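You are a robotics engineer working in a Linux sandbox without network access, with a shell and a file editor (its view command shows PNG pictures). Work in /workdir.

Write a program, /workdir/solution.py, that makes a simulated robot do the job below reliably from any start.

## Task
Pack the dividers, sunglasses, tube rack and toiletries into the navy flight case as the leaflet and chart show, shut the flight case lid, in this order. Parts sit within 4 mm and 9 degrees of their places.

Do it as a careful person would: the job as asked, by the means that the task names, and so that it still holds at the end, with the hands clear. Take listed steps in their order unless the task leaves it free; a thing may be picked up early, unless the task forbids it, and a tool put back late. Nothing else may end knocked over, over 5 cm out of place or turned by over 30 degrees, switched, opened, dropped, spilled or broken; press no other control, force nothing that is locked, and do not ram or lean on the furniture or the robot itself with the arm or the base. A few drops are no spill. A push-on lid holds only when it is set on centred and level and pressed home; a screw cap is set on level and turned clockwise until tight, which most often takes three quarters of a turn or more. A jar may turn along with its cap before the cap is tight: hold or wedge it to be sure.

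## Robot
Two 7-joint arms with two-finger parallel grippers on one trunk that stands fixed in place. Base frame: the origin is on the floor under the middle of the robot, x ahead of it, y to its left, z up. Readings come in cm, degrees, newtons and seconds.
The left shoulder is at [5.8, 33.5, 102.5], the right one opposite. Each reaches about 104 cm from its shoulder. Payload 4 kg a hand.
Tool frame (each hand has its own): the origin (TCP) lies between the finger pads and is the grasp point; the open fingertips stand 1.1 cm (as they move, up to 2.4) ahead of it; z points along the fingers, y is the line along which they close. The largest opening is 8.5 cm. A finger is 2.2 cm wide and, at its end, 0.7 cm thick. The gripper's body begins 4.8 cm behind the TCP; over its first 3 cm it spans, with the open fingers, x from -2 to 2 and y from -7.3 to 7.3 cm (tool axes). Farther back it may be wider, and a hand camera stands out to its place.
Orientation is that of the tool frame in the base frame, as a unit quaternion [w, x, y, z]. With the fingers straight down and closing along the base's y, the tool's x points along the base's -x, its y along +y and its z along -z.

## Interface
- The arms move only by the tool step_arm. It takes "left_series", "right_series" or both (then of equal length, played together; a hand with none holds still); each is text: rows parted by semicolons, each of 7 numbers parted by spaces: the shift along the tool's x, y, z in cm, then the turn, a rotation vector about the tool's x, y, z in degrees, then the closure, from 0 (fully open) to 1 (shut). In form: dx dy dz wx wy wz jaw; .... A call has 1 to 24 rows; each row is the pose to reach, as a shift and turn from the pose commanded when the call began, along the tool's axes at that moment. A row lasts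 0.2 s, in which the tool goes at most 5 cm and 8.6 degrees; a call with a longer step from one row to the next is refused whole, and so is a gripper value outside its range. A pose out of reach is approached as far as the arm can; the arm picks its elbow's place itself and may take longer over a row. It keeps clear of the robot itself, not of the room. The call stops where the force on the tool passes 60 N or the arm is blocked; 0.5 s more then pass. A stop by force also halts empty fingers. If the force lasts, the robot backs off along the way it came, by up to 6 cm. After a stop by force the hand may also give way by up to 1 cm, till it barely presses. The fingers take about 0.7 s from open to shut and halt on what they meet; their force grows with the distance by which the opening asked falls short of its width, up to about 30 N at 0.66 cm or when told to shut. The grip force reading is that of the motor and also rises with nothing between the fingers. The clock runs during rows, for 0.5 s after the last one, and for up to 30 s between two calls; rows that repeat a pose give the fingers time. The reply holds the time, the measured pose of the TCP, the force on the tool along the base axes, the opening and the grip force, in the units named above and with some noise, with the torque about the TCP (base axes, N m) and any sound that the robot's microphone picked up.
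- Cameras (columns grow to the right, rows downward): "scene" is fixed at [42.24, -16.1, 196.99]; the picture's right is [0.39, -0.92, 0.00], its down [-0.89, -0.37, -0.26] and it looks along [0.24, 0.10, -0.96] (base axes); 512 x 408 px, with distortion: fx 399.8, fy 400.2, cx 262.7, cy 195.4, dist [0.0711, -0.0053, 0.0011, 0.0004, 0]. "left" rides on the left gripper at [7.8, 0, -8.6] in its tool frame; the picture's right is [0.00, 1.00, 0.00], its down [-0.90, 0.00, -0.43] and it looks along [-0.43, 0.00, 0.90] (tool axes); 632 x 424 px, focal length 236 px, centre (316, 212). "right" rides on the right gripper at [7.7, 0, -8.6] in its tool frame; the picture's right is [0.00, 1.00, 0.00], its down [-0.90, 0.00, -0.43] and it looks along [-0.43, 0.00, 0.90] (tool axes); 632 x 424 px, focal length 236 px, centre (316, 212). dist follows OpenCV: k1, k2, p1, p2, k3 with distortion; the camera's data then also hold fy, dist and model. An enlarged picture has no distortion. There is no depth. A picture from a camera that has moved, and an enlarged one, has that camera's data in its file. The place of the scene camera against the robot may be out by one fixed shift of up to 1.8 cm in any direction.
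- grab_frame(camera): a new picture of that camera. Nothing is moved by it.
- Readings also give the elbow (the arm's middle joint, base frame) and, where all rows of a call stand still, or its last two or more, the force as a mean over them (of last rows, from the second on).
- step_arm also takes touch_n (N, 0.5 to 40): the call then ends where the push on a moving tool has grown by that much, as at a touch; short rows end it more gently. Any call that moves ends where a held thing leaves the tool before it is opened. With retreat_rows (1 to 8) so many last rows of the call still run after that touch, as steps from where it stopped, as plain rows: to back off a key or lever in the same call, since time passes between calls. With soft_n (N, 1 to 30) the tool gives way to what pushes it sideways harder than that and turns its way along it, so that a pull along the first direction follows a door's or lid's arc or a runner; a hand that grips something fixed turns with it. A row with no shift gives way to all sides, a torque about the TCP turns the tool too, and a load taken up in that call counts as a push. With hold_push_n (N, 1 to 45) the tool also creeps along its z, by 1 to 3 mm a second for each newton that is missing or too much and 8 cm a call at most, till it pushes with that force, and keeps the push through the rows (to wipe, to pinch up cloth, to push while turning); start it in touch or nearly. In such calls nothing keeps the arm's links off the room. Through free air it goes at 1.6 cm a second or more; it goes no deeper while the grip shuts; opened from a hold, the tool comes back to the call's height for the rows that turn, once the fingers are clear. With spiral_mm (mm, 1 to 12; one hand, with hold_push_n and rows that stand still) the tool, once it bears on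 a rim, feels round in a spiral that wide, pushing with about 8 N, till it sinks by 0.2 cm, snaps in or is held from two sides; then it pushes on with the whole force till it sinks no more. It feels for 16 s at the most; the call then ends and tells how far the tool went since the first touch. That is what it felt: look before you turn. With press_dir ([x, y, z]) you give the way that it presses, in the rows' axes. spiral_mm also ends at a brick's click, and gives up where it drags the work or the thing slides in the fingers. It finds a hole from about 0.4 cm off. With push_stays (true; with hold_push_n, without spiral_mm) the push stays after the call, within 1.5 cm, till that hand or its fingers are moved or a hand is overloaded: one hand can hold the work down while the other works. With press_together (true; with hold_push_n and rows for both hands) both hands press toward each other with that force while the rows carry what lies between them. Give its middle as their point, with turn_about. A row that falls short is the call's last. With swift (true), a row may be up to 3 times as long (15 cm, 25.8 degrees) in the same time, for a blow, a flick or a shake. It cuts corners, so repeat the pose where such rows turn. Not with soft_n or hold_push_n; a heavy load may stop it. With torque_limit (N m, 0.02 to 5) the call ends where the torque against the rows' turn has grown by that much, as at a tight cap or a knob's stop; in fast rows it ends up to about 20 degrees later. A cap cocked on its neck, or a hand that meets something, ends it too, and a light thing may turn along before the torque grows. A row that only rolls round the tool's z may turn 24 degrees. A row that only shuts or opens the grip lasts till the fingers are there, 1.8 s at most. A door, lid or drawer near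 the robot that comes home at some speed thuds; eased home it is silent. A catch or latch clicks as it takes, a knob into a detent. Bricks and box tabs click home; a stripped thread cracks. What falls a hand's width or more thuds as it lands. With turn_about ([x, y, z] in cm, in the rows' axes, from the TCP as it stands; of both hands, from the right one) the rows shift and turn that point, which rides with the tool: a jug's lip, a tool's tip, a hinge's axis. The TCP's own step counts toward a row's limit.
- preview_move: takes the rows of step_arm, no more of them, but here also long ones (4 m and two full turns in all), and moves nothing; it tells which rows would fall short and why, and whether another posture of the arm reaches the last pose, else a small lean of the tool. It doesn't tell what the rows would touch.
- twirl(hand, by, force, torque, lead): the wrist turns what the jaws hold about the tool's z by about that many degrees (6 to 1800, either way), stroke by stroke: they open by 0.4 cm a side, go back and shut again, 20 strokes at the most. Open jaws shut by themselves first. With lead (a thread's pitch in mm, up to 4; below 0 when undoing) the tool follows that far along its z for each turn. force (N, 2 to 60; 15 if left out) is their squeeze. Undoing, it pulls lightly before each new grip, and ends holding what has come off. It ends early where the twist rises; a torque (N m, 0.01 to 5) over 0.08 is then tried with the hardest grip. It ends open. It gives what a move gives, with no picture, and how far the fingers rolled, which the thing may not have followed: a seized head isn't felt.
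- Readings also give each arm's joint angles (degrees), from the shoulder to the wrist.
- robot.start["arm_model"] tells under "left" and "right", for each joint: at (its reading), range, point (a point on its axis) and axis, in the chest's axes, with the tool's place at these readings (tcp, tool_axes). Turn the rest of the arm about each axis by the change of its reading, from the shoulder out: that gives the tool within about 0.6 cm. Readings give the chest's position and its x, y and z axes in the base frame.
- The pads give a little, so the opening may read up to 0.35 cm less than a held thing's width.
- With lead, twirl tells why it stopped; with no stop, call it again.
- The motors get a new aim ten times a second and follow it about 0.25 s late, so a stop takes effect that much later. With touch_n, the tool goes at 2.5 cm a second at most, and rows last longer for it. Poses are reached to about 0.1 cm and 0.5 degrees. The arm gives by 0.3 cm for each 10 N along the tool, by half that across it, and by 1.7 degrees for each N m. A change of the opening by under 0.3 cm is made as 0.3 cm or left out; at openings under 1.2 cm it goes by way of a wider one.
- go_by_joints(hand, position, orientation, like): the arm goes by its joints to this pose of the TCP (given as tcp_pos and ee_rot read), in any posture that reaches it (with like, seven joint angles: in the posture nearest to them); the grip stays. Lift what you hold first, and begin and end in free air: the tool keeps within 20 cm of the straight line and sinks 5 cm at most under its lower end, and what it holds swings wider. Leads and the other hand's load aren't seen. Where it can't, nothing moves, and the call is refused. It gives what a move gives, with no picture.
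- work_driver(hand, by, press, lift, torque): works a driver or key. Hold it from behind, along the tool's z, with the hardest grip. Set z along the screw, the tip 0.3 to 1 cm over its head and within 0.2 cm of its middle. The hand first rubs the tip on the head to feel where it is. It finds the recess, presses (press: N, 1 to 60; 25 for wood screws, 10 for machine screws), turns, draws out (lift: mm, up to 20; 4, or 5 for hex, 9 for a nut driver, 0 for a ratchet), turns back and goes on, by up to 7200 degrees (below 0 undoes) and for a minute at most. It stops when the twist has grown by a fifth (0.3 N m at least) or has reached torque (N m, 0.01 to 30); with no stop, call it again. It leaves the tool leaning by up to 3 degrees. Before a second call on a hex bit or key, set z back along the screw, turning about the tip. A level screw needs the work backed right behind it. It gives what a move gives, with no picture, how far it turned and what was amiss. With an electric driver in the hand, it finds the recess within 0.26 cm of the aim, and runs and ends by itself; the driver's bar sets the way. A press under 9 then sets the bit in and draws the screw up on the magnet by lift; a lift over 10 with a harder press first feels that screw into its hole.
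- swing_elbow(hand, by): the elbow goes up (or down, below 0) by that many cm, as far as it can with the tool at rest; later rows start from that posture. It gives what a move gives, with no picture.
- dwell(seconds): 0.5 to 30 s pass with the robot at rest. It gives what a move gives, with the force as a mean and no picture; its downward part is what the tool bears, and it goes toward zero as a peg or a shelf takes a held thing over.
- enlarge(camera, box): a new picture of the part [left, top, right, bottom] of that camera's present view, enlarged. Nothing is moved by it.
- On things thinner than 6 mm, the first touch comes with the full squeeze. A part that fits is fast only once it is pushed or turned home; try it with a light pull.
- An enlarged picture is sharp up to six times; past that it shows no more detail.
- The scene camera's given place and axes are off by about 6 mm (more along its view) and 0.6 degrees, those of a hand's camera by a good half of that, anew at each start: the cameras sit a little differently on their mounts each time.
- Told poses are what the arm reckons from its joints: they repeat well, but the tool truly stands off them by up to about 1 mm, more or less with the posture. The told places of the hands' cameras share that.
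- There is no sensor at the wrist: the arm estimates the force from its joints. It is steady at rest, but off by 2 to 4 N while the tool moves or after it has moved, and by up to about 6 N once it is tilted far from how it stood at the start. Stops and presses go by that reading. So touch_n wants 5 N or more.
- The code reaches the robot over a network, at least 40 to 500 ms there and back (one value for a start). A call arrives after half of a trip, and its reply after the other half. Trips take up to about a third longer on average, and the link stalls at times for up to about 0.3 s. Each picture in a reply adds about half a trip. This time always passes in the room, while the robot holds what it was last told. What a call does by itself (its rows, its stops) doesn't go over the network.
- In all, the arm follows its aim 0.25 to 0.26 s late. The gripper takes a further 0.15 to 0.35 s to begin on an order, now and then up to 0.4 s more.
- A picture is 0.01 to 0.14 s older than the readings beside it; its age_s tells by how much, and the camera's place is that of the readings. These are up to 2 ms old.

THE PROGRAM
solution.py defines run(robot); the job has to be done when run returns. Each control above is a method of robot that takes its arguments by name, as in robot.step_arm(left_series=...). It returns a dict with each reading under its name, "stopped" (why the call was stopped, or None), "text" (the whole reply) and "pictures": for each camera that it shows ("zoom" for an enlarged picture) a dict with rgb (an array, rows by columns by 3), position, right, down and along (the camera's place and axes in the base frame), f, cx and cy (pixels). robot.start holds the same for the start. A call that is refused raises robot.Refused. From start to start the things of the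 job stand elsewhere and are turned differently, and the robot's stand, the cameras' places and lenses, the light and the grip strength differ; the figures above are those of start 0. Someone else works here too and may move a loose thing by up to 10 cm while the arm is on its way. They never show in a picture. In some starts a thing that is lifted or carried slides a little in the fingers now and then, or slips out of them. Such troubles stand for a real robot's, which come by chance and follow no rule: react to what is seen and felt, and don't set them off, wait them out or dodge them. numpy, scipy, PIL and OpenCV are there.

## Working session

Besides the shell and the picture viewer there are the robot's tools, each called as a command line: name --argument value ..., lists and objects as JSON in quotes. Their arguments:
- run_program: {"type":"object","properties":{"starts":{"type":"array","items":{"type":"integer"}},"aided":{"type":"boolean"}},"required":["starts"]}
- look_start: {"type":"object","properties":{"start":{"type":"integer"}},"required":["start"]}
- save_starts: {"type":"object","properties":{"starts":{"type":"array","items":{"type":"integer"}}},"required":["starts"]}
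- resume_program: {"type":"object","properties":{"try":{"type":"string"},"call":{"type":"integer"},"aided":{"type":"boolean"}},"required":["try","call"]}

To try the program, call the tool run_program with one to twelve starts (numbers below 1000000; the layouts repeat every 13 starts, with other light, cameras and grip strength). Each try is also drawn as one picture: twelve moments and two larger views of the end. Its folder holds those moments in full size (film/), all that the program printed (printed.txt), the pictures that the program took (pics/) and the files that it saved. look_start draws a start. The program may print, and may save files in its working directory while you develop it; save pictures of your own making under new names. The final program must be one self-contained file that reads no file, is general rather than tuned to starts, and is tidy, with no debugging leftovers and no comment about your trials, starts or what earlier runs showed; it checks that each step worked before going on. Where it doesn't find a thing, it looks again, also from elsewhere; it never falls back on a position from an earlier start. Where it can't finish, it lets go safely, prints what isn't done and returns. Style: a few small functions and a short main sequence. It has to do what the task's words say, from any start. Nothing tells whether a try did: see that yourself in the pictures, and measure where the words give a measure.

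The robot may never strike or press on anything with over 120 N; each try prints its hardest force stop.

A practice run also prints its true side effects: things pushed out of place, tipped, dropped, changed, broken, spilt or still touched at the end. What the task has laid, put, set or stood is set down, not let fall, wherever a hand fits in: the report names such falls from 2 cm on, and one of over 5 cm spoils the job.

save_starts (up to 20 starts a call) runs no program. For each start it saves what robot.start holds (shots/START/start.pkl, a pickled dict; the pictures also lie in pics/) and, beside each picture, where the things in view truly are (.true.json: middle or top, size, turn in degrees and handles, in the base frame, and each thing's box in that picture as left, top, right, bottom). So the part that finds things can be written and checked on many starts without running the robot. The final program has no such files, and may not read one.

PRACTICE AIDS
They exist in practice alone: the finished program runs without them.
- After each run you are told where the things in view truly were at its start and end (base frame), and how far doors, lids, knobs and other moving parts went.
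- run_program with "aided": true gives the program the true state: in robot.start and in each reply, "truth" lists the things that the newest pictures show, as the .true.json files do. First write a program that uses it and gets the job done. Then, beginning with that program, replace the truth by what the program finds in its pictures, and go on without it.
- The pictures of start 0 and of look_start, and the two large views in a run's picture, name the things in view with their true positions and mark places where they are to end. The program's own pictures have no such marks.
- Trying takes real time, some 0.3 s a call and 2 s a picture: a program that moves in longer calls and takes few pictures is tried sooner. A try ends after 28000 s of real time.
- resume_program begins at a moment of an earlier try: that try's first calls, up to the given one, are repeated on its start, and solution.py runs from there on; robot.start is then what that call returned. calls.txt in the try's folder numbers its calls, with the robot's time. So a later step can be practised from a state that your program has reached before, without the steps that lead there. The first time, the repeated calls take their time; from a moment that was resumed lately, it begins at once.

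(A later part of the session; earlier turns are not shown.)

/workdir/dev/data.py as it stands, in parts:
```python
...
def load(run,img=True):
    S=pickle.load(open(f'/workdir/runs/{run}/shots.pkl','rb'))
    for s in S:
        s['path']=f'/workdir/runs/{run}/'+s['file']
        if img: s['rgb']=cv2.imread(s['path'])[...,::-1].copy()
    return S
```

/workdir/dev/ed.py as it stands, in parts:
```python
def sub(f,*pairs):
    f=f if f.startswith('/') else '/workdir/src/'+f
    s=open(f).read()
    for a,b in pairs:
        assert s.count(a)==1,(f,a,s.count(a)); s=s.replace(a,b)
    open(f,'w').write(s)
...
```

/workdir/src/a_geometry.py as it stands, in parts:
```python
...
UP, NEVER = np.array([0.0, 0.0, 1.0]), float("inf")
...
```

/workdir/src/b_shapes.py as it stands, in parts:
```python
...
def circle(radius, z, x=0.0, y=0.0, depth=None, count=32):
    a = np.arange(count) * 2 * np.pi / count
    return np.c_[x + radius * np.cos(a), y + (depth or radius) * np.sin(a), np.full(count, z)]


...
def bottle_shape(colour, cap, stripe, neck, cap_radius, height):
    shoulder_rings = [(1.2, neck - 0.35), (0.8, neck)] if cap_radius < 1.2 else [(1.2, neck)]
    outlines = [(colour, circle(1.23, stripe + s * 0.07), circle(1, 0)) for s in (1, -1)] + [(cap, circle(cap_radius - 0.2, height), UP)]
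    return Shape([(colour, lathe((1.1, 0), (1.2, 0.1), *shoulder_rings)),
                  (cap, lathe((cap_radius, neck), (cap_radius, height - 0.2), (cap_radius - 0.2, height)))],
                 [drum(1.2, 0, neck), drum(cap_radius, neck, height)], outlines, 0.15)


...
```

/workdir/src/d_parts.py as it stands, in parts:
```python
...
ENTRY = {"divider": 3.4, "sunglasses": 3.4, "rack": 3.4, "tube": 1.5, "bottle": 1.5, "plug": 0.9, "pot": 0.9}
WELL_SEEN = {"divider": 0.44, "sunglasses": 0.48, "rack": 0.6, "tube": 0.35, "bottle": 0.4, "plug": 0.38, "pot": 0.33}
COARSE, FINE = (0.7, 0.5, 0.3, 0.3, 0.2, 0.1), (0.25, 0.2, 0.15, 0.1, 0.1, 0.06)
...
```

```bash
cd /workdir; cat src/f_plan.py src/g_bench.py
```

```text
from e_arm import *
# ---------------------------------------------------------------- planning

STAND_OFF, DETOUR, PASSING = 7.0, 4.0, 11.0
TILTS = [s * tilt for tilt in (8, 16, 25, 35, 45, 55, 65, 75, 90, 110, 135, 160) for s in (1, -1)] + [0, 180]
HAND_POINTS = np.vstack([brick(-1.4, 1.4, -4.2, 4.2, -10, -6.2), brick(-5.8, 7.8, -1.3, 1.3, -10, -9), brick(-3, 3, -3, 3, -HAND, -10)])
MEETINGS = np.array([pose((58, y, 98), turn("z", yaw) @ turn("x", roll) @ turn("z", spin))
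                     for y in (0, 12, -12) for yaw in range(0, 360, 30) for roll in range(0, 360, 30) for spin in (0, 90)])


class Grip:
    """A way to hold a part: the tool's pose in the part's frame, the width there, and how poor a hold it is.

    A grip may be askew to the part's faces; square is the one that comes of it if the part turns to suit the pads.
    """

    def __init__(self, tool, width, cost=0.0, square=None):
        self.tool, self.width, self.cost, self.square = tool, width, cost, square or self


def grip_spots(part):
    """(cost, middle of the pads' contact, turn of a hand that comes from above and closes along y, width, most lean, most twist)"""
    top, plain, sideways = part.shape.corners[:, 2].max(), np.eye(3), turn("z", 90)
    front, behind = turn("x", 90), turn("x", -90)
    if part.kind == "divider":
        return ([(cost, (x, 0, z), plain, 1.1, 36, 0) for cost, x, z in ((0, 0, 2.0), (0.8, 3, 2.4), (0.8, -3, 2.4))]
                + [(1, (x, y, 1.5), axes, 3.0, 12, 24) for x in (0, 4, -4) for y, axes in ((-0.5, front), (0.5, behind))])
    if part.kind == "sunglasses":
        return ([(0.3 * abs(x), (x, -0.025, z), plain, 2.05, 24, 0) for x, z in ((0, 3.8), (3.2, 3.8), (-3.2, 3.2))]
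                + [(1.6, (x, -0.025, 4.55), plain, 2.05, 24, 0) for x in (3.2, -3.2)]
                + [(1, (x, -0.75, 0.9), plain, 0.6, 12, 0) for x in (2.5, -2.5)]
                + [(1, (x, y, 2.5), axes, 5.0, 12, 24) for x in (3.39, -3.39) for y, axes in ((-0.5, front), (0.0, behind))]
                + [(y + 0.4 * s, (s * 4.38, y, 1.43), behind @ turn("z", s * 55.6), 0.55, 6, 0) for s in (1, -1) for y in (0.8, 1.1, 1.3)])
    if part.kind == "rack":
        return [(0, (0, 0, 3.0), plain, 0.72, 0, 0), (0.4, (0, 0, 3.5), plain, 0.72, 0, 0), (2, (0, 0, 3.2), sideways, 4.0, 0, 0)]
    if part.kind == "tube":
        return [(0, (0, 0, top - 1.6), plain, 1.2, 0, 30), (1.0, (0, 0, top - 3.6), sideways, 2.9, 0, 0), (2.5, (0, 0, 1.2), sideways, 2.4, 0, 0)]
    if part.kind == "bottle":
        radius, neck = part.shape.body[1, 4, 0], 2 * part.shape.body[0, 4, 2]
        heights = [(0, top - 1.2, 1.2)] if radius == 1.2 else [(0, neck - 1.3, 1.2), (0.5, top - 0.6, radius)]
        return [(cost, (0, 0, z), plain, 2 * radius, 0, 0) for cost, z, radius in heights + [(2.5, 1.3, 1.2)]]
    x, y = 2 * part.shape.corners[:, :2].max(0)
    return [(cost, (0, 0, z), axes, width, 0, 0) for cost, z in ((0, top - 0.7), (0.3, top - 0.2), (0.9, top + 0.2), (2, 0.7))
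            for axes, width in [(plain, y)] + [(sideways, x)] * (part.kind == "plug")]


@lru_cache(None)
def grips(part):
    """All the grips on a part: each spot with the hand tilted about its closing line, and somewhat askew."""
    out = []
    for cost, point, axes, width, lean, twist in grip_spots(part):
        skews = [(abs(a) / (8 if lean > 12 else 4) + abs(b) / 14, axes @ turn("z", b) @ turn("x", a))
                 for a in range(-lean, lean + 1, 6) for b in range(-twist, twist + 1, max(twist // 2, 1)) if a or b]
        for tilt, roll in itertools.product(TILTS, (0, 180) if part.twin == 360 else (0,)):
            hand = pose(axes=tool_axes(tilt, 0, roll)) @ pose((0.9 - fingertip(width)) * UP)
            blind = not part.long and np.hypot(*(pose(point, axes) @ hand @ CAMERA)[:2, 3]) < 4
            square = Grip(pose(point, axes) @ hand, width, cost + 0.8 * blind)
            out += [square] + [Grip(pose(point, skew) @ hand, width, square.cost + extra, square) for extra, skew in skews]
    return out


def eases(part):
    """(cost, pose against its place) in which a part may be let go: it may lean or be turned a little, or be just short."""
    turns = {"divider": ("x", 2, -2), "sunglasses": ("x", 3, -3, 6, -6), "tube": ("z", 3, -3)}.get(part.kind, "x")
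    shorts = {"sunglasses": (0.4, 0.8, 1.2), "plug": (0.3, 0.6), "pot": (0.3, 0.6)}.get(part.kind, ())
    return [(2 * bool(angle) + abs(angle) / 2 + 1.5 * short, raised(turned(np.eye(4), UP, turn(turns[0], angle)), short))
            for angle in (0, *turns[1:]) for short in (0, *shorts)]


def strain(side, tools, level=0.0, spare=0.0):
    """How awkward tool poses are for an arm over a table at some level, if it is to have some reach to spare."""
    lowest = tools[..., 2, 3] + (tools[..., 2, :3] @ HAND_POINTS.T).min(-1)
    tilt, length = np.degrees(np.arccos(np.clip(-tools[..., 2, 2], -1, 1))), stretch(side, tools) + spare
    return np.where((length < 73.0) & (tilt < 105) & (lowest > level), (tilt / 50) ** 2 + (0.4 + 2 * spare) * np.maximum(length - 71, 0), NEVER)


def pick_cost(side, grip, tool, own, obstacles):
    """(cost, (where to start from, tool pose, opening)) for the way in, along the fingers or from above, and the first lift."""
    gap = min(clearance(side, tool, grip.width, obstacles), 1.2)
    if gap < 0.1 or gaps(moved(tool, hand_body(round(min(grip.width + 3.5, JAWS), 1))), own).min() < -0.5 or posture(side, lifted(side, tool, 3)) is None:
        return NEVER, None
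    for start in (backed(tool, STAND_OFF), lifted(side, tool, STAND_OFF)):
        best = 0.1, None
        if clearance(side, start, grip.width + 0.9, obstacles) > 0.6:
            for opening in sorted({round(min(grip.width + extra, JAWS), 1) for extra in (0.6, 1.0, 1.5, 2.3, 3.5)}):
                hands = np.concatenate([moved(T, hand_body(opening)) for T in [tool] + between(tool, start, 3)])
                play, around = gaps(hands, own).min(), min(gaps(hands, obstacles).min(), gap)
                if around < best[0] - 0.05:
                    break
                room = min(around, play + 0.3 * (play > 0.1)) + 0.05 * min(play, 1)
                best = max(best, (room, (start, tool, opening)), key=lambda option: option[0])
        if best[1]:
            return 2.5 * (1.25 - best[0]) ** 2, best[1]
    return NEVER, None


def eased(part, width):
    """The opening at which the fingers come off a part; a tube gets wider toward its crimp."""
    return 4.2 if part.kind == "tube" and width > 2 else width + 0.6


def put_cost(side, tool, opening, obstacles, entry):
    """(cost, tool pose) for the way down from the height of entry, and out again."""
    gap = clearance(side, tool, opening, obstacles)
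    if gap > -0.4:
        gap = min(gap, clearance(side, raised(tool, entry + 0.4), opening, obstacles), clearance(side, lifted(side, tool, entry + 3), opening, obstacles))
    return (4 * max(0.7 - gap, 0) ** 2 if gap > -0.4 else NEVER), tool


class Planner:
    """Works out how the hands can bring a part from where it is to a goal or, without a goal, to a free spot.

    A place is "here", "goal" or the number of a stage: an upright pose on the bare table, to take the part afresh.
    """

    def __init__(self, part, goal, obstacles, level, spots):
        self.part, self.obstacles, self.level, self.grips = part, obstacles, level, grips(part)
        self.held = [grip if part.kind == "sunglasses" else grip.square for grip in self.grips]
        stages = [pose(spot, turn("z", yaw)) for spot in spots for yaw in range(0, part.twin or 1, 45)]
        self.places, self.stages = {"here": part.pose, "goal": goal, **dict(enumerate(stages))}, len(stages)
        self.least, self.take, self.put, self.carry, self.pass_on = map(lru_cache(None), (self.least, self.take, self.put, self.carry, self.pass_on))

    def options(self, side, some, at):
        """Costs and tool poses for some grips on the part at a place: a row for each way in which it may be there."""
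        costs, ways = zip(*(eases(self.part) if at == "goal" else [(0.0, np.eye(4))]))
        if self.places[at] is None:
            return np.full((1, len(some)), NEVER), [[None]]
        tools = (self.places[at] @ self.part.twins[:, None] @ np.array(ways)).reshape(-1, 1, 4, 4) @ np.array([grip.tool for grip in some])
        return np.tile(costs, len(self.part.twins))[:, None] + strain(side, tools, self.level, 0.4 * (at == "goal")), tools

    def least(self, side, at, taking):
        """For each grip, the least that it can cost at a place."""
        return self.options(side, self.grips if taking else self.held, at)[0].min(0)

    def take(self, side, grip, at):
        """(cost, (where to start from, tool pose, opening)) for taking the part."""
        costs, tools = self.options(side, [grip], at)
        own = moved(self.places[at], self.part.shape.body)
        return cheapest(zip(costs[:, 0], tools), lambda tool: pick_cost(side, grip, tool[0], own, self.obstacles[side]))

    def put(self, side, grip, at):
        """(cost, tool pose) for setting the part down."""
        costs, tools = self.options(side, [grip], at)
        entry = ENTRY[self.part.kind] if at == "goal" else 0.5
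        return cheapest(zip(costs[:, 0], tools), lambda tool: put_cost(side, tool[0], eased(self.part, grip.width), self.obstacles[side], entry))

    def carry(self, start, end):
        """(cost, (side, grip)) for bringing the part from one place to another in a single hold."""
        def examine(item):
            side, grip, held, least = item
            if self.put(side, held, end)[0] == NEVER if end == "goal" else self.take(side, grip, start)[0] == NEVER:
                return NEVER, None
            return self.take(side, grip, start)[0] + self.put(side, held, end)[0] - least, (side, grip)

        return cheapest([(grip.cost + least, (side, grip, held, least)) for side in SIDES for grip, held, least
                         in zip(self.grips, self.held, self.least(side, start, True) + self.least(side, end, False))], examine, 16, 0.4)

    def stage(self, first_leg):
        """(cost, stage) for going by way of the table, where first_leg(stage) is the cost of getting there."""
        best = NEVER, None
        for at in range(self.stages):
            cost = first_leg(at) + DETOUR
            if cost < best[0]:
                best = min(best, (cost + (0 if self.places["goal"] is None else self.carry(at, "goal")[0]), at), key=lambda option: option[0])
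            if best[0] < DETOUR + 4 + 0.4 * at:
                break
        return best

    def deliver(self, side, grip):
        """(cost, where to set the part down) from a hold."""
        direct = self.put(side, grip, "goal")[0], "goal"
        return direct if direct[0] < DETOUR + 2 else min(direct, self.stage(lambda at: self.put(side, grip, at)[0]), key=lambda option: option[0])

    def pass_on(self, side, grip):
        """(cost, (the other hand's grip, the part's pose in the air)) for passing the part to the other hand."""
        other, giver = OTHER[side], moved(grip.tool, hand_body(round(min(grip.width + 1.0, JAWS), 1)))

        def meet(T, taken):
            if clearance(side, T @ grip.tool, grip.width, self.obstacles[side]) < 2:
                return NEVER, None
            obstacles = np.concatenate([self.obstacles[None], arm_chain(side, posture(side, T @ grip.tool))[1]])
            return (0 if min(clearance(other, backed(T @ taken.tool, back), JAWS, obstacles) for back in (0, STAND_OFF)) > 2 else NEVER), T

        def examine(item):
            taken, least = item
            gap = min(gaps(moved(backed(taken.tool, back), hand_body(round(taken.width + 2.0, 1))), giver).min() for back in (0, 3, STAND_OFF))
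            if gap < 0.4:
                return NEVER, None
            cost, meeting = cheapest(zip(strain(side, MEETINGS @ grip.tool) + strain(other, MEETINGS @ taken.tool), MEETINGS), lambda T: meet(T, taken))
            return (NEVER, None) if meeting is None else (max(2.5 - gap, 0) + 0.3 * cost + self.deliver(other, taken)[0] - least, (taken, meeting))

        takers = [Grip(twin @ one.tool, one.width, one.cost) for twin in self.part.twins[::len(self.part.twins) // 7 + 1]
                  for one in self.grips if one.square is one and one.tool[2, 2] < -0.5]
        least = np.minimum(self.options(other, takers, "goal")[0].min(0), DETOUR)
        return cheapest([(taken.cost + cost, (taken, cost)) for taken, cost in zip(takers, least)], examine, 14, 3)

    def first_hold(self):
        """The hand and the grip to begin with, or None."""
        def by_other_hand(item):
            side, grip, least = item
            cost = self.take(side, grip, "here")[0] - least
            return (cost if cost == NEVER or self.pass_on(side, grip.square)[1] else NEVER), (side, grip)

        cost, hold = self.carry("here", "goal")
        if cost > DETOUR + 4:
            staged, at = self.stage(lambda at: self.carry("here", at)[0])
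            cost, hold = (staged, self.carry("here", at)[1]) if staged < cost else (cost, hold)
        takes = [(PASSING + grip.cost + least, (side, grip, least)) for side in SIDES for grip, least in zip(self.grips, self.least(side, "here", True))]
        return cheapest(takes, by_other_hand, cost, 0.8)[1] or hold
from f_plan import *
# ---------------------------------------------------------------- the work place

STATIONS = [(50, 8, 102, 30, 0, 0), (60, 18, 102, 10, 0, 80), (72, 30, 106, 28, -10, -20), (66, 46, 100, 35, -70, -80), (50, 38, 102, 30, 0, 0)]
TILES = [(0, 0, 316, 212), (316, 0, 632, 212), (0, 190, 316, 402), (316, 190, 632, 402)]


def station(side, x, y, z, tilt, heading, roll):
    """A tool pose given for the left arm, mirrored for the right one."""
    s = SIDES[side]
    return pose((x, s * y, z), tool_axes(tilt, s * heading, s * roll))


class Bench:
    """The robot's arms and all that is known of the table."""

    def __init__(self, robot):
        readings = dict(robot.start)
        self.arms = {side: Arm(robot, side, readings) for side in SIDES}
        self.case, self.lid, self.lid_angle = Placed(None, case_shape()), Placed(None, lid_shape()), LID_OPEN
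        self.parts, self.packed, self.tours = packing_list(), [], 0
        self.walls = np.concatenate([block(40, 150, -99, 99, 0, 90), block(79, 150, -99, 99, 0, 100)])
        self.level, self.boards, self.bare = None, NOTHING, np.zeros((0, 3))

    @property
    def to_pack(self):
        return [part for part in self.parts if part not in self.packed]

    def holder(self, part):
        return self.case if part.holder == "case" else next(other for other in self.parts if other.kind == "rack")

    def goal(self, part):
        return self.holder(part).pose @ part.place

    def settle(self):
        """Lets the lid and the packed parts follow the case."""
        self.lid.pose = lid_pose(self.case.pose, self.lid_angle)
        for part in (part for part in self.parts if part in self.packed):
            part.pose = self.goal(part)

    def things(self, *without):
        return np.concatenate([self.boards, bodies([thing for thing in [self.case, self.lid] + self.parts if thing not in without])])

    def obstacles(self, arm, *without):
        return np.concatenate([self.walls, self.things(arm.load, *without), self.arms[OTHER[arm.side]].body])

    def rest(self, side):
        """Where an idle hand waits, with its camera on the case."""
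        y = 0 if self.case.pose is None else np.clip(self.case.pose[1, 3], -10, 10)
        return shifted(station(side, 46, 32, 102, 55, -50, -50), [0, y, 0])

    def travel(self, arm, target):
        arm.travel(target, self.obstacles(arm), [station(arm.side, 55, y, 104, 25, 0, 0) for y in (30, 5)])

    def park(self, arm):
        if apart(arm.tool, self.rest(arm.side))[0] > 2:
            self.travel(arm, self.rest(arm.side))
        if arm.opening:
            arm.set_jaws(0)

    def look(self, points):
        """A close view of these points from each camera that has them before it."""
        views = []
        for side, arm in self.arms.items():
            local = apply(inv(arm.tool @ arm.mount.pose), points.mean(0))
            if (abs(local[:2]) * FOCAL < local[2] * FIELD / 2).all():
                views += arm.pictures([arm.frame(points)], self.arms[OTHER[side]].body)
        return views

    def tour(self):
        """Views of the whole table, taken by each empty hand in turn, and from other places each time."""
        views, aside = [], turn("z", 140 * self.tours + 120) @ [5.0 * bool(self.tours), 0, 0]
        self.tours += 1
        for arm in sorted(self.arms.values(), key=lambda arm: arm.tool[0, 3], reverse=True):
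            self.park(arm)
        for side, arm in self.arms.items():
            own = []
            for T in (station(side, *place) for place in STATIONS):
                with suppress(Trouble):
                    self.travel(arm, T if clearance(side, shifted(T, aside), 0, self.obstacles(arm)) < 2 else shifted(T, aside))
                own += arm.pictures(TILES, self.arms[OTHER[side]].body)
            arm.mount.wood = wood_shade(own)
            self.park(arm)
            views += own + arm.pictures(TILES[:2] + [(200, 70, 432, 226)], self.arms[OTHER[side]].body)
        return views

    def refine(self, parts, views):
        """Fits the case, these parts and the cameras' places to all the views together; tells how well the case fits."""
        free = springs(self.case, FLAT)
        for arm in self.arms.values():
            free |= springs(arm.mount, [0.03 if self.packed else 0.37] * 6)
        for view in views:
            free |= springs(view.stand, [0.04] * 3 + [0.05] * 3)
        for part in parts:
            free |= springs(part, LOOSE)
        seen = fit([self.case] + parts, views, free, (0.5, 0.4, 0.3, 0.2, 0.1, 0.1), self.things(self.case, *parts))
        self.level = self.case.pose[2, 3]
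        self.settle()
        note('refine',seen[self.case][0],self.case.pose[:3,3])
        return seen[self.case][0]

    def find_case(self, views):
        """Finds the case with its open lid, and by it how the cameras sit on the hands."""
        votes = Votes(views, (40, -50, 66), (105, 50, 106), 1.2, NOTHING)
        matches = votes.matches(open_case_shape(), [pose((0, 0, z), turn("z", yaw)) for z in np.arange(68, 80, 1.2) for yaw in range(-60, 61, 6)])
        results = []
        for _, T in matches[:3]:
            self.case.pose = T
            seen = fit([self.case], views[::2] + views[1::4], springs(self.case, FLAT), (1.5, 1.2, 1.0, 0.7, 0.5, 0.3), NOTHING)
            results.append((seen[self.case][0], self.case.pose))
        self.case.pose = max(results, key=lambda result: result[0])[1]
        self.settle()
        if self.refine([], views) < 0.4:
            raise Trouble("the open case is not to be seen")

    def find_lid(self, views):
        """Measures how far the lid is open; tells whether it was seen."""
        for angles in ([self.lid_angle], range(0, 106, 4)):
            guesses = [(1, lid_pose(self.case.pose, angle)) for angle in angles]
            quality, T = best_fits(self.lid.shape, guesses, views, self.case.body, [0.05, 0.05, 0.05, 0.01, 3, 0.01], 99, 0, self.case.pose @ HINGE)[0]
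            note('lid',quality,rotvec((inv(self.case.pose) @ T)[:3, :3])[1],DEBUG('lid',[Placed(T,self.lid.shape)],views[:2],self.case.body))
            if quality > 0.35:
                self.lid_angle = rotvec((inv(self.case.pose) @ T)[:3, :3])[1]
                self.settle()
                return True
        return False

    def review(self, views):
        """Forgets the parts that are not where they were, and notes whether the one in hand last is in its place."""
        for part in self.to_pack[:1]:
            if part.pose is None and self.tours > 1:
                part.pose = self.goal(part)
        for part in (part for part in self.parts if part.pose is not None):
            quality, length = fit([part], views, springs(part, LOOSE), COARSE[2:], self.things(part))[part]
            note('  review',part.name,quality,length,part.error(self.goal(part)) if part in self.packed else '') if part in self.packed or quality<WELL_SEEN[part.kind] else 0
            if part not in self.packed:
                part.pose = part.pose if quality > WELL_SEEN[part.kind] else None
            elif quality < 0.12 and length > 60:
                self.packed.remove(part)
                part.pose = None
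            elif quality > WELL_SEEN[part.kind] and (part.error(self.goal(part)) > [0.5, 10]).any():
                self.packed.remove(part)
        self.settle()

    def find_parts(self, views, upset, doubt):
        """Searches the views for the parts whose poses are not known, and takes the clearest finds first."""
        lost = [part for part in self.parts if part.pose is None]
        votes = Votes(views, (44, -62, self.level + 0.2), (104, 58, self.level + 9.5), 0.4, self.things())
        found = []
        for shape, part in {part.shape: part for part in lost}.items():
            matches = votes.matches(shape, part.stances(self.level, upset))
            fits = best_fits(shape, matches, views, self.things(), LOOSE, (16 if part.long else 8) + 12 * upset)
            found += [(quality - WELL_SEEN[part.kind] - doubt, shape, T) for quality, T in fits]
        for margin, shape, T in sorted(found, key=lambda result: -result[0] - 0.04 * (result[2][2, 2] > 0.9)):
            part = next((part for part in lost if part.shape is shape and part.pose is None), None)
            if part and margin > 0 and gaps(moved(T, shape.body), self.things()).min() > -0.8:
                part.pose = T
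                note('  found',part.name,upset,margin+WELL_SEEN[part.kind]+doubt,apply(T,shape.centre),T[2,:3]) if self.tours>1 or upset or T[2,2]<.95 else 0

    def floor_votes(self, views):
        return Votes(views, (44, -66, self.level + 0.2), (112, 66, self.level + 0.5), 0.4, self.things())

    def map_table(self, views):
        """Notes what else the hands have to keep clear of, and where the table is bare."""
        votes = self.floor_votes(views)
        self.walls = np.concatenate([block(40, 150, -99, 99, 0, self.level), block(0, 150, -99, -61, 0, self.level + 15), find_tray(votes)])
        room = cv2.distanceTransform(np.pad(cv2.medianBlur(votes.floor("wood", "shade"), 5), 1), cv2.DIST_L2, 5)[1:-1, 1:-1] * votes.step
        self.bare = np.c_[votes.places(np.argwhere(room > 0)), room[room > 0]][::7]

    def survey(self):
        """Looks the table over and brings all poses up to date."""
        views = self.tour()
        DEBUG('survey',[],views,NOTHING)
        if self.case.pose is None or self.refine([], views) < 0.35:
            self.find_case(views)
        if not len(self.boards):
            self.boards = find_boards(self.floor_votes(views))
        self.find_lid(views[::3])
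        self.review(views)
        if self.tours == 1:
            self.find_parts(views, 0, 0)
            self.refine([part for part in self.parts if part.pose is not None], views)
        for upset, doubt in ((1, 0.08), (2, 0)):
            if any(part.pose is None for part in self.parts):
                self.find_parts(views, upset, doubt)
        self.map_table(views)
        note('missing',[p.name for p in self.parts if p.pose is None])

    def spots(self, part):
        """Places on the bare table with room for a part, the handiest first."""
        room = np.minimum(self.bare[:, 2], 4 + part.shape.radius)
        worth = room - 0.12 * np.hypot(2 * (self.bare[:, 0] - 64), self.bare[:, 1] - self.case.pose[1, 3])
        spots, others = [], self.things(part)
        for x, y, room in self.bare[np.argsort(-worth)]:
            spot = np.array([x, y, self.level])
            if room > np.linalg.norm(part.shape.corners[:, :2], axis=1).max() + 0.5 and all(np.linalg.norm(spot - other) > 8 for other in spots):
                if gaps(moved(pose(spot), drum(part.shape.radius, 0, 5)), others).min() > 0.5:
                    spots.append(spot)
            if len(spots) == 5:
                break
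        return spots

    def planner(self, part, packing, *without):
        """A planner for a part, which may brush past the sunglasses and dividers that stand loose beside it."""
        soft = [other for other in self.to_pack if other.kind in ("divider", "sunglasses") and other not in (part, *without)]
        slim = bodies(soft)
        slim[:, 4, 1] = np.maximum(slim[:, 4, 1] - 0.25, 0.05)
        fixed = np.concatenate([self.walls, self.things(part, *soft, *without), slim])
        obstacles = {side: np.concatenate([fixed, moved(self.rest(OTHER[side]), hand_body(0.0))]) for side in SIDES}
        return Planner(part, self.goal(part) if packing else None, obstacles | {None: fixed}, self.level, self.spots(part))
```

```bash
cd /workdir; cat src/h_work.py; cat dev/rt.py dev/t_sv.py dev/sv.py dev/ed.py
```

```text
from g_bench import *
# ---------------------------------------------------------------- handling

TAB, TAB_WIDTH = (-11.0, 0, 0.75), 4.3


def outline(thing, T=None):
    return apply(thing.pose if T is None else T, thing.shape.corners)


def stands(views, trusted=None):
    """Springs for the places that the views were taken from; the two arms agree only within a millimetre or two."""
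    return {placed: spring for view in views if view.mount is not trusted for placed, spring in springs(view.stand, [0.08] * 6).items()}


def inspect(bench, part, holder, trusted=None):
    """Views of a part, and the springs for a fit to them; with a holder, they also show its place there and correct the holder's pose."""
    points = outline(part)
    if holder:
        points = np.vstack([points, outline(part, bench.goal(part)) * [1, 1, 0] + (bench.level + INSERT) * UP])
    views = bench.look(np.vstack([points + [1.2, 1.2, 0], points - [1.2, 1.2, 0]]))
    free = stands(views, trusted)
    if holder:
        free |= springs(holder, [0.3, 0.3, 0.03, 0.01, 0.01, 0.6])
        before=holder.pose
        quality, length = fit([holder], views, free, COARSE, bench.things(holder))[holder]
        note('   holder',quality,length,offset(before,holder.pose)[[0,1,2,5]],DEBUG('holder',[holder],views,bench.things(holder)) if quality<.25 else '') if quality<.4 or apart(before,holder.pose)[0]>.2 else 0
        if quality < 0.2:
            raise Trouble(f"the place for the {part.name} is not where it was")
    return views, free


def confirm(bench, part):
    """Looks whether a resting part is where it is thought to be, or has sunk into its place from there, and corrects its pose."""
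    holder, guesses, leeway, reaches = bench.holder(part), [part.pose], [0.4, 0.4, 0.15, 1.5, 1.5, 5], COARSE[1:]
    inside = holder.pose is not None and part.error(bench.goal(part))[0] < 1.5
    before=part.pose
    views, free = inspect(bench, part, holder if inside else None)
    if inside:
        seat = min(bench.goal(part) @ part.twins, key=lambda T: apart(T, part.pose)[1])
        guesses = [part.pose, seat] if part.long else [pose(seat[:3, 3], part.pose[:3, :3])]
        leeway, reaches = (leeway, reaches) if part.long else ([0.06, 0.06, 0.1, 1.5, 1.5, 3], FINE)
    elif part.pose[2, 2] < 0.9:
        leeway = [0.3] * 3 + [3] * 3
    quality, part.pose = best_fits(part.shape, [(1, T) for T in guesses], views, bench.things(part), leeway, 9, 0, None, {} if inside else free, reaches)[0]
    note('  confirm',quality,part.error(before),DEBUG('confirm',[part],views,bench.things(part)))
    if quality < WELL_SEEN[part.kind] * (0.5 if inside else 0.75):
        part.pose = None
        raise Trouble(f"the {part.name} is not where it was")


def find_hold(bench, arm, views, guesses):
    """Searches the views for the load, which may have slid or swung between the pads; tells whether it is there."""
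    def best(poses, leeway, reaches):
        return best_fits(part.shape, [(1, T) for T in poses], views, bench.things(part), leeway, 999, 0, tool, stands(views, arm.mount), reaches)[0]

    part, tool, pads, wanted = arm.load, arm.tool, (fingertip(arm.width) - 0.9) * UP, WELL_SEEN[arm.load.kind]
    quality, part.pose = best([tool @ hold for hold in guesses], SNUG, COARSE if part.long else FINE)
    if quality < wanted:
        swings = [raised(turned(tool, pads, turn("y", angle)) @ hold, -slide)
                  for hold in guesses for angle in (0, 7, -7, 15, -15, 25, -25, 38, -38, 50, -50) for slide in (0, 0.8, 1.6)]
        other, T = best(swings, [0.4, 0.15, 0.4, 2, 5, 2], COARSE[1:])
        note('   search',quality,other,offset(arm.hold,inv(tool)@T)) if other>quality+0.06 else 0
        if other > max(quality + 0.08, 0.8 * wanted):
            quality, part.pose = other, T
    return quality > 0.4 * wanted


def measure(bench, arm, holder=None, guesses=()):
    """Measures how the load sits in the hand, with further guesses if that is in doubt, and where its holder is."""
    part, tool, things = arm.load, arm.tool, [arm.load] + [holder] * bool(holder)
    part.pose = tool @ arm.hold
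    views, free = inspect(bench, part, holder, arm.mount)
    if not find_hold(bench, arm, views, [arm.hold, *guesses]):
        note(DEBUG('lost',things,views,bench.things(*things)))
        raise Trouble(f"the {part.name} is not to be seen in the hand")
    seen = fit(things, views, free | springs(part, SNUG, tool), FINE, bench.things(*things))
    note('  measure',np.array([seen[t][0] for t in things]),'hold',offset(arm.hold,inv(tool)@part.pose),DEBUG('measure',things,views,bench.things(*things)))
    arm.hold = inv(tool) @ part.pose


def grasp(arm, name, start, tool, width):
    """Goes in from a start and shuts the fingers; on a miss it opens them and backs off."""
    opening = arm.opening
    arm.move(start)
    if arm.feel(tool) < 0.6:
        arm.set_jaws(0)
        note('  gripped',arm.read('width'),'of',width,arm.read('gripper_force'),arm.read('wrist_force'))
        if max(0.2, 0.6 * width - 0.3) < arm.read("width") < width + 1.0:
            return
        arm.set_jaws(opening)
    arm.move(start, 1.0)
    raise Trouble(f"the fingers missed the {name}")


def release(arm):
    """Opens the fingers a little and draws them up off the load."""
    part, closing = arm.load, arm.tool[:3, 1]
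    part.pose, arm.load = arm.tool @ arm.hold, None
    arm.set_jaws(eased(part, arm.width))
    arm.move(shifted(arm.aim, 2.5 * unit(UP - closing * closing[2])), 0.5)
    arm.move(lifted(arm.side, arm.aim, 4))


def hover(bench, arm, tool, heights):
    """The pose over a tool pose, at one of these heights, in which the hand and its load have room."""
    obstacles = bench.obstacles(arm)
    return max((lifted(arm.side, tool, height) for height in heights), key=lambda T: min(clearance(arm.side, T, arm.width, obstacles, arm.cargo), 1.0))


def pick(bench, part, packing):
    """Takes a part with the hand that suits it best; gives that arm, or None if no hand gets at it."""
    for _ in range(3):
        planner, planned = bench.planner(part, packing), part.pose
        hold = planner.first_hold()
        if hold is None:
            return None
        (side, grip), (start, tool, opening) = hold, planner.take(*hold, "here")[1]
        note(part.name,side,'at',apply(planned,part.shape.centre),'grip',grip.tool[:3,3],grip.width,grip.cost,ang(tool),'cost',planner.take(*hold,'here')[0],opening)
        arm = bench.arms[side]
        bench.park(bench.arms[OTHER[side]])
        if arm.opening > opening:
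            arm.set_jaws(opening)
        bench.travel(arm, start)
        arm.set_jaws(opening)
        confirm(bench, part)
        if (part.error(planned) < [0.5, 6]).all():
            break
    change = part.pose @ inv(planned)
    step = np.r_[apply(change, tool[:3, 3]) - tool[:3, 3], 0, 0, rotvec(change[:3, :3])[2] * bool(part.twin)]
    grasp(arm, part.name, nudged(tool, step) @ inv(tool) @ start, nudged(tool, step), grip.width)
    arm.load, arm.hold, square = part, inv(grip.tool), inv(grip.square.tool)
    arm.move(hover(bench, arm, arm.aim, (3, 4.5, 6)), 0.6)
    measure(bench, arm, guesses=between(arm.hold, square, round(apart(arm.hold, square)[1] / 4)))
    return arm


def lower(arm, end, depth, wiggle, spiral):
    """Lowers the load by a depth to a tool pose, circling a little or feeling round for the way in; gives the height that is left."""
    arm.move(raised(end, depth))
    if wiggle:
        arm.play([shifted(end, turn("z", 45 * k) @ [wiggle, 0, depth - 0.1 - 0.04 * k]) for k in range(24)], touch_n=6)
    arm.feel(end, 0.16)
    note('  down',offset(end,arm.tool)[:3],arm.read('wrist_force'))
    if spiral and offset(end, arm.tool)[2] > 0.55 and stretch(arm.side, arm.tool) < 72:
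        arm.play([arm.aim] * 4, hold_push_n=8, spiral_mm=3, press_dir=(-UP @ arm.tool[:3, :3]).tolist())
        note('  spiral',offset(end,arm.tool)[:3])
    return offset(end, arm.tool)[2]


def put(bench, arm, tool, holder, wiggle):
    """Sets the load on the table or into its holder, and lets it go there; if it does not go home, lifts it again."""
    part, planned, base = arm.load, arm.hold, holder or Placed(np.eye(4))
    place, entry = inv(base.pose) @ tool @ planned, ENTRY[part.kind] if holder else 0.5
    beyond = 0.2 * ((tool @ planned)[2, 3] < (bench.goal(part)[2, 3] if holder else bench.level) + 0.15)

    def over(height):
        return raised(base.pose @ place, height) @ inv(arm.hold)

    def as_planned():
        measure(bench, arm, holder)
        return (part.error(arm.tool @ planned) < [0.6, 6]).all() and put_cost(arm.side, over(0), arm.width, bench.walls, entry)[0] < NEVER

    note('  put',ang(tool),*(('ease',offset(part.place,place)[2]) if holder else ('stage',tool[:3,3])),'gap',clearance(arm.side,tool,arm.width+.5,bench.obstacles(arm)),'reach',stretch(arm.side,tool))
    bench.travel(arm, hover(bench, arm, tool, entry + np.array([2.5, 5, 8])))
    if not as_planned():
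        return
    arm.move(over(entry + 0.4), 1.0)
    if as_planned() and lower(arm, over(-beyond), entry + 0.3 + beyond, wiggle, holder and part.kind in ("bottle", "plug", "pot")) < 0.35 + beyond:
        with suppress(Trouble):
            if holder:
                measure(bench, arm, holder)
            if (apart(over(0), arm.tool) < [0.5, 5]).all():
                return release(arm)
    note('  CAUGHT',offset(over(0),arm.tool))
    if arm.load:
        arm.move(raised(arm.aim, max(offset(arm.aim, over(entry + 0.4))[2], 0)), 0.5)
        arm.move(lifted(arm.side, arm.aim, 2.5), 0.5)
        measure(bench, arm)


def hand_over(bench, giver, grip, meeting):
    """Passes the load to the other hand; gives that arm."""
    part, taker = giver.load, bench.arms[OTHER[giver.side]]
    note('  hand over',grip.tool[:3,3],grip.width,ang(meeting@inv(giver.hold)),ang(meeting@grip.tool))
    bench.travel(giver, meeting @ inv(giver.hold))
    measure(bench, giver)
    taker.set_jaws(grip.width + 2.0)
    bench.travel(taker, backed(part.pose @ grip.tool, STAND_OFF))
    measure(bench, giver)
    grasp(taker, part.name, backed(part.pose @ grip.tool, STAND_OFF), part.pose @ grip.tool, grip.width)
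    giver.load, taker.load, taker.hold = None, part, inv(grip.tool)
    giver.set_jaws(giver.width + 1.0)
    giver.move(backed(giver.aim, STAND_OFF), 1.0)
    bench.park(giver)
    measure(bench, taker)
    return taker


def bring(bench, arm, packing):
    """Brings the load to its place or, if it is to be taken afresh or only moved aside, onto the bare table."""
    part = arm.load
    for wiggle in (0, 0, 0.12, 0.2, 0.12, 0.25):
        planner, grip = bench.planner(part, packing), Grip(inv(arm.hold), arm.width)
        cost, where = planner.deliver(arm.side, grip)
        passing = planner.pass_on(arm.side, grip)[1] if cost > PASSING + 2 else None
        if passing:
            arm = hand_over(bench, arm, *passing)
        elif cost < NEVER:
            put(bench, arm, planner.put(arm.side, grip, where)[1], bench.holder(part) if where == "goal" else None, wiggle)
        if not arm.load:
            if part.pose is None:
                raise Trouble(f"the {part.name} slipped out of the fingers")
            return confirm(bench, part)
    raise Trouble(f"the {part.name} cannot be set down in its place")


def lid_arc(bench, angle, tilt):
    """The tool's poses on the lid's tab, from where the lid stands to an angle."""
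    case, angles = bench.case.pose, np.linspace(bench.lid_angle, angle, 6 + int(abs(angle - bench.lid_angle) / 2.5))
    return [backed(pose(apply(lid_pose(case, a), TAB), case[:3, :3] @ tool_axes(np.interp(a, [0, LID_OPEN], [50, tilt]), 0, 0)),
                   fingertip(TAB_WIDTH) - 0.5) for a in angles]


def swing_lid(bench, angle):
    """Leads the lid by its tab to an angle, and looks whether it stays there."""
    def room(side, tilt):
        arc, obstacles = lid_arc(bench, angle, tilt), np.concatenate([bench.walls, bench.things(bench.lid, bench.case)])
        return min(1.5, *(clearance(side, T, 6.0, obstacles) for T in arc[::2] + [arc[-1], backed(arc[0], STAND_OFF)])) - 0.01 * tilt

    side, tilt = max(itertools.product(SIDES, (38, 48, 58)), key=lambda choice: room(*choice))
    note('lid to',angle,side,tilt,room(side,tilt))
    arm, arc = bench.arms[side], lid_arc(bench, angle, tilt)
    bench.park(bench.arms[OTHER[side]])
    bench.travel(arm, backed(arc[0], STAND_OFF))
    arm.set_jaws(6.0)
    grasp(arm, "lid's tab", backed(arc[0], STAND_OFF), arc[0], TAB_WIDTH)
    if arm.play(arc[1:-2]):
        arm.move(arc[-1], 0.2, touch_n=8)
    note('  lid end',offset(arc[-1],arm.tool),arm.read('wrist_force'))
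    arm.set_jaws(6.0)
    arm.move(backed(arm.aim, STAND_OFF), 1.0)
    bench.lid_angle = angle
    bench.settle()
    bench.park(arm)
    if not bench.find_lid(bench.look(outline(bench.lid))) or abs(bench.lid_angle - angle) > (6 if angle else 1.5):
        raise Trouble("the lid is not where it was led")


def clear_way(bench, part):
    """Moves aside what keeps the hands from a part: the open lid, or a part that is to be packed later."""
    others = [other for other in bench.to_pack if other is not part and other.pose is not None] + [bench.lid] * bool(bench.lid_angle > 80)
    for other in sorted(others, key=lambda other: gaps(part.body, other.body, 30.0).min())[:5]:
        if bench.planner(part, False, other).first_hold():
            if other is bench.lid:
                return swing_lid(bench, LID_AJAR)
            if arm := pick(bench, other, False):
                return bring(bench, arm, False)
    raise Trouble(f"no hand gets at the {part.name}")


def pack(bench, part):
    """Handles a part till it is seen in its place."""
    if part.pose is None:
        raise Trouble(f"the {part.name} is not to be seen")
    for _ in range(6):
        note('  is off by',part.error(bench.goal(part))) if part.error(bench.goal(part))[0]<3 else 0
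        if (part.error(bench.goal(part)) < [0.34, 7.5]).all():
            bench.packed.append(part)
            return bench.settle()
        packing = bench.lid_angle > 90
        if arm := pick(bench, part, packing):
            bring(bench, arm, packing)
            if not packing:
                swing_lid(bench, LID_OPEN)
        else:
            clear_way(bench, part)
    raise Trouble(f"the {part.name} does not come to sit in its place")


def let_go(bench, arm):
    """Lowers the load as it is, onto the bare table if that can be reached, and opens the fingers."""
    part = arm.load
    corners = outline(part, arm.tool @ arm.hold)
    foot = np.r_[corners.mean(0)[:2], corners[:, 2].min()] - arm.tool[:3, 3]
    overs = [pose(spot - foot + 5 * UP, arm.tool[:3, :3]) for spot in bench.spots(part)] + [arm.tool]
    with suppress(Trouble):
        bench.travel(arm, max(overs, key=lambda T: min(clearance(arm.side, T, arm.width, bench.obstacles(arm), arm.cargo), 2)))
    if arm.load:
        arm.feel(raised(arm.aim, bench.level - 1 - foot[2] - arm.aim[2, 3]))
        release(arm)


def run(robot):
    bench = Bench(robot)
    for _ in range(12):
        try:
            bench.survey()
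            if not bench.to_pack:
                if bench.lid_angle > 1.5:
                    swing_lid(bench, 0)
                return print("All is packed and the lid is shut.")
            for part in bench.to_pack:
                pack(bench, part)
        except (Trouble, robot.Refused) as trouble:
            print(f"Looking again: {trouble}.")
            for arm in bench.arms.values():
                with suppress(Trouble, robot.Refused):
                    if arm.load:
                        let_go(bench, arm)
    print("Not done: " + "".join(f"packing the {part.name}, " for part in bench.to_pack) + "shutting the lid.")
"""run-time helpers for development"""
import os,sys,pickle,time,traceback
os.environ['OMP_NUM_THREADS']=os.environ['OPENBLAS_NUM_THREADS']='1'
sys.path.insert(0,'/workdir/src')
import h_work
from h_work import *
cv2.setNumThreads(1)
np.set_printoptions(precision=2,suppress=True,linewidth=200)
def pack_views(views):
    return [dict(jpg=cv2.imencode('.jpg',v.rgb[...,::-1],[cv2.IMWRITE_JPEG_QUALITY,97,cv2.IMWRITE_JPEG_SAMPLING_FACTOR,cv2.IMWRITE_JPEG_SAMPLING_FACTOR_444])[1],f=v.f,middle=v.middle,stand=v.stand.pose,sid=id(v.stand),mount=v.mount.pose,side=v.mount.side,wood=v.mount.wood,hands=v.hands) for v in views]
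N=[0]; B=[]
def state(b): return dict(case=b.case.pose,lid=b.lid_angle,poses=[p.pose for p in b.parts],packed=[b.parts.index(p) for p in b.packed],tours=b.tours,walls=b.walls,level=b.level,boards=b.boards,bare=b.bare.astype(np.float32),
    arms={s:dict(mount=a.mount.pose,wood=getattr(a.mount,'wood',None),opening=a.opening,load=a.load and b.parts.index(a.load),hold=a.hold) for s,a in b.arms.items()},readings={k:v for k,v in b.arms['left'].readings.items() if k not in('pictures','arm_model')})
def restore(b,S,readings=False):
    b.case.pose,b.lid_angle,b.tours,b.walls,b.level,b.boards,b.bare=[S[k] for k in 'case lid tours walls level boards bare'.split()]
    for p,T in zip(b.parts,S['poses']): p.pose=T
    b.packed=[b.parts[i] for i in S['packed']]
    for s,a in b.arms.items():
        d=S['arms'][s]; a.mount.pose,a.mount.wood,a.opening,a.hold=d['mount'],d['wood'],d['opening'],d['hold']; a.load=None if d['load'] is None else b.parts[d['load']]
        if readings: a.readings.update(S['readings']); a.aim=a.tool
    if b.case.pose is not None: b.lid.pose=lid_pose(b.case.pose,b.lid_angle)
def debug(tag,things,views,others):
    N[0]+=1
    pickle.dump(dict(tag=tag,things=[(getattr(t,'name','lid' if tag=='lid' else 'case'),t.pose) for t in things],views=pack_views(views),others=others,state=state(B[-1])),open('d%03d.pkl'%N[0],'wb')); return '#%d@%d'%(N[0],B[-1].arms['left'].readings['time'])
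init=Bench.__init__
def bench_init(b,robot):
    init(b,robot); B.append(b)
    for s,a in b.arms.items(): a.mount.side=s
Bench.__init__=bench_init
def number(): return int(os.getcwd().split('start')[-1].split('_')[0])
def preload(b,k):
    b.case.pose,ms,st,P,b.boards,b.walls,b.bare=pickle.load(open('/workdir/dev/cache/all%d.pkl'%k,'rb')); b.level=b.case.pose[2,3]; b.tours=1; b.settle()
    b.walls[0]=block(40,150,-99,99,0,b.level)[0]
    for p,T in zip(b.parts,P): p.pose=T
    for s,(m,w) in pickle.load(open('/workdir/dev/cache/mounts%d.pkl'%k,'rb')).items(): b.arms[s].mount.wood=w; b.arms[s].mount.pose=m
def logged(f,robot):
    """runs f with the log in a file; prints the gist"""
    HOOK['debug']=debug; t0=time.time()
    with open('log.txt','w') as o:
        old=sys.stdout; sys.stdout=o
        try: f(robot)
        except Exception: print('CRASH'); traceback.print_exc(file=o)
        sys.stdout=old
    L=open('log.txt').read().split('\n'); print(*[l for l in L if l.startswith(('Looking','Not done','All is','CRASH'))],'caught',sum('CAUGHT' in l for l in L),'real %d cpu %d'%(time.time()-t0,time.process_time()))
from sv import *
g_bench.note=lambda *a:None
NAME={'sun cream':'sun','night cream':'night','foot cream':'foot','face wash':'face','hand gel':'gel','lip balm':'lip','eye drops':'eye','earplug pot':'ear','mint tin':'mint','tube rack':'rack'}
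for k in map(int,sys.argv[1:]):
    t0=time.process_time(); b,V=surveyed(k); b.boards=find_boards(b.floor_votes(V)); b.tours=1; b.find_parts(V,0,0); b.refine([p for p in b.parts if p.pose is not None],V)
    for upset,doubt in ((1,0.08),(2,0)):
        if any(p.pose is None for p in b.parts): b.find_parts(V,upset,doubt)
    b.map_table(V); out=[]
    for p in b.parts:
        n=NAME.get(p.name,p.name.split()[0])
        if p.pose is None: out.append(n.upper()+'-MISSING'); continue
        c=apply(p.pose,p.shape.centre); d=min([np.linalg.norm(c-t['centre']) for t in truth(k) if t['short']==n],default=-1)
        q=fit([p],V,springs(p,LOOSE),FINE[3:],b.things(p))[p][0]
        out.append('%s %d%s'%(n[:3],(q-WELL_SEEN[p.kind])*100,'' if d<.3 else ' OFF%.1f'%d))
    print(k,'%ds'%(time.process_time()-t0),*out,flush=True)
from show import *
import g_bench
from g_bench import *
class R: start={**{s+"_tcp_pos":[46,32*v,102] for s,v in SIDES.items()},**{s+"_ee_rot":[0,0,1,0] for s in SIDES},"time":0}
def surveyed(k):
    run='011_8' if k==8 else '012_%d'%k
    V=unpack(pickle.load(open(folder(run)+'/survey001.pkl','rb')))
    b=Bench(R)
    for v in V: b.arms[v.side].mount=v.mount
    f='/workdir/dev/cache/case%d.pkl'%k
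    if os.path.exists(f):
        b.case.pose,ms,st=pickle.load(open(f,'rb')); b.level=b.case.pose[2,3]; b.settle()
        for s in ms: b.arms[s].mount.pose=ms[s]
        for v,p in zip(V,st): v.stand.pose=p
    else:
        b.find_case(V); pickle.dump((b.case.pose,{s:a.mount.pose for s,a in b.arms.items()},[v.stand.pose for v in V]),open(f,'wb'))
    return b,V
import os
def solved(k):
    b,V=surveyed(k); b.case.pose,ms,st,P,b.boards,b.walls,b.bare=pickle.load(open('/workdir/dev/cache/all%d.pkl'%k,'rb')); b.level=b.case.pose[2,3]; b.settle()
    for s in ms: b.arms[s].mount.pose=ms[s]
    for v,p in zip(V,st): v.stand.pose=p
    for p,T in zip(b.parts,P): p.pose=T
    return b,V
def sub(f,*pairs):
    f=f if f.startswith('/') else '/workdir/src/'+f
    s=open(f).read()
    for a,b in pairs:
        assert s.count(a)==1,(f,a,s.count(a)); s=s.replace(a,b)
    open(f,'w').write(s)
def cut(f,a,b):
    s=open('/workdir/src/'+f).read(); i=s.index(a); return s[i:s.index(b,i)] if b else s[i:]
```

```bash
cd /workdir/dev; export OMP_NUM_THREADS=1 OPENBLAS_NUM_THREADS=1; python - <<'E'
from ed import *
sub('b_shapes.py',('''    outlines = [(colour, circle(1.23, stripe + s * 0.07), circle(1, 0)) for s in (1, -1)] + [(cap, circle(cap_radius - 0.2, height), UP)]
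''','''    outlines = [(colour, circle(1.23, stripe + s * 0.07), circle(1, 0)) for s in (1, -1)]
    outlines += [(cap, circle(cap_radius - 0.2, height), UP)] * (cap != "white")
'''))
sub('d_parts.py',('"divider": 0.44','"divider": 0.4'))
E
(python t_sv.py 0 3 11 > /tmp/o1 &  python t_sv.py 4 10 6 > /tmp/o2; wait); cat /tmp/o1 /tmp/o2; python - <<'E'
import pickle
c=pickle.load(open('/workdir/dev/colours.pkl','rb')); print(len(c)); print(c[0])
E
```

```text
0 29s div 26 div 24 div 21 whi 20 gre 18 yel 20 rac 19 sun 32 nig 34 foo 29 OFF0.3 fac 28 gel 10 OFF0.5 per 22 lip 25 eye 30 plu 37 ear 47 min 15
3 22s div 25 div 20 div 20 whi 13 gre 15 yel 13 rac 21 sun 19 nig 41 foo 32 fac 24 gel 4 OFF0.6 per 20 lip 29 eye 19 plu 30 ear 44 min 13
11 55s div 18 div 14 DIVIDER-MISSING whi 14 gre 14 yel 16 rac 18 sun 32 nig 39 foo 28 fac 25 gel 27 per 20 lip 27 eye 23 plu 29 ear 48 min 12
4 27s div 36 div 19 div 10 whi 14 gre 16 yel 22 rac 19 sun 23 nig 40 foo 29 fac 26 gel 24 per 23 lip 27 eye 31 plu 31 ear 41 min 9
10 24s div 32 div 28 div 26 whi 22 gre 21 yel 23 rac 22 sun 29 nig 40 foo 41 fac 31 gel 33 per 26 lip 8 OFF0.4 eye 26 plu 31 ear 43 min 15
6 24s div 35 div 28 div 16 whi 20 gre 21 yel 22 rac 27 sun 33 nig 43 foo 44 fac 32 gel 30 per 26 lip 32 eye 42 plu 32 ear 57 min 16
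27
('black', 1.5, array([ 0.01482686,  0.03773873, -1.21750976]), array([[ 0.01114217, -0.00696079, -0.00770743],
       [-0.00696079,  0.02148889, -0.00926321],
       [-0.00770743, -0.00926321,  0.11991334]]))
```

```bash
cd /workdir/dev; cat show.py | head -60; ls -t | head -12; cat t_rep.py
```

```text
"""show.py RUN n n n ... : overlays of debug dumps"""
from off import *
import glob
PL={p.name:p.shape for p in packing_list()}; PL['case']=SH['case']; PL['lid']=SH['lid']
def unpack(L):
    V=[]; st={}; mo={}
    for d in L:
        m=mo.setdefault(d['side'],Placed(d['mount'])); m.wood=d['wood']; m.side=d['side']
        rgb=cv2.imdecode(d['jpg'],1)[...,::-1].copy()
        v=View(dict(rgb=rgb,f=d['f'],cx=d['middle'][0],cy=d['middle'][1]),st.setdefault(d['sid'],Placed(d['stand'])),m,d['hands']); v.rgb=v.raw=rgb; v.side=d['side']; V.append(v)
    return V
def folder(r): return glob.glob('/workdir/runs/'+r.replace('_','_start') )[0]
def dump(run,n):
    d=pickle.load(open(folder(run)+'/d%03d.pkl'%n,'rb')); T=[]
    for name,p in d['things']: t=Placed(p,PL[name]); t.name=name; T.append(t)
    return T,unpack(d['views']),d['others']
if __name__=='__main__':
    ims=[]
    for a in sys.argv[1:]:
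        if '_' in a: run=a; continue
        raw=a.endswith('r'); T,V,O=dump(run,int(a.rstrip('r')))
        for v in V:
            im=draw([] if raw else T,v,O); cv2.putText(im,'%s #%s'%(run,a),(4,16),0,.55,(255,255,255),2); ims.append(im)
    tile(ims,2 if len(ims)<5 else 3 if len(ims)%3==0 else 4,'/workdir/v/a.png',1 if len(ims)<5 or len(ims)%3==0 else .75)
t_x.py
t_sv.py
off.py
t_ring.py
t_rep.py
t_seq.py
showc.py
t_route.py
t_tube3.py
t_prof.py
t_tube2.py
t_tube.py
"""t_rep.py run first:last ... : measure dump 'last' from the hold that 'first' gives; draws edges by how well they are met"""
from t_tube import *
import h_work
def drawq(part,v,others,crop=400):
    im=draw([part],v,np.concatenate([others,block(-999,999,-999,999,-999,999)[:0]]),crop=crop)
    c,z=v.project(apply(part.pose,part.shape.centre)); h=max(8,int(part.shape.radius*1.2*v.f/z)); o=np.round(c-h); k=crop/2/h
    i,rim=showing(part,v,others)
    if len(i)>3:
        pts,nor,sure,pix=match_edges(part,v,i,rim,0.1); miss=(nor*(pts-v.camera[:3,3])).sum(1); good=sure*np.exp(-.5*(miss/1.5/np.hypot(.03,.7*pix))**2)
        for p,g in zip((v.project(pts)[0]-o)*k-.5,good): cv2.circle(im,(int(p[0]*16),int(p[1]*16)),20,(0,255,0) if g>.5 else (0,255,255) if g>.15 else (255,0,255),-1,cv2.LINE_AA,4)
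    return im
def setup(run,n):
    d=pickle.load(open(folder(run)+'/d%03d.pkl'%n,'rb')); b=bench_for(d); V=relink(b,unpack(d['views'])); b.look=lambda p:V
    for v in V: v.stand.pose=b.arms[v.side].tool
    return d,b,V,next(a for a in b.arms.values() if a.load)
if __name__=='__main__':
  ims=[]
  for a in sys.argv[1:]:
    if '_' in a: run=a; continue
    hold=None
    for n in map(int,a.split(':')):
        d,b,V,arm=setup(run,n); part=arm.load
        if hold is not None: arm.hold=hold
        try: measure(b,arm,b.holder(part) if len(d['things'])>1 else None)
        except Trouble as e: print(e)
        hold=arm.hold
    for v in V:
        im=drawq(part,v,b.things(part)); cv2.putText(im,'%s #%s'%(run,a),(4,16),0,.55,(255,255,255),2); ims.append(im)
  tile(ims,4,'/workdir/v/a.png',1)
```

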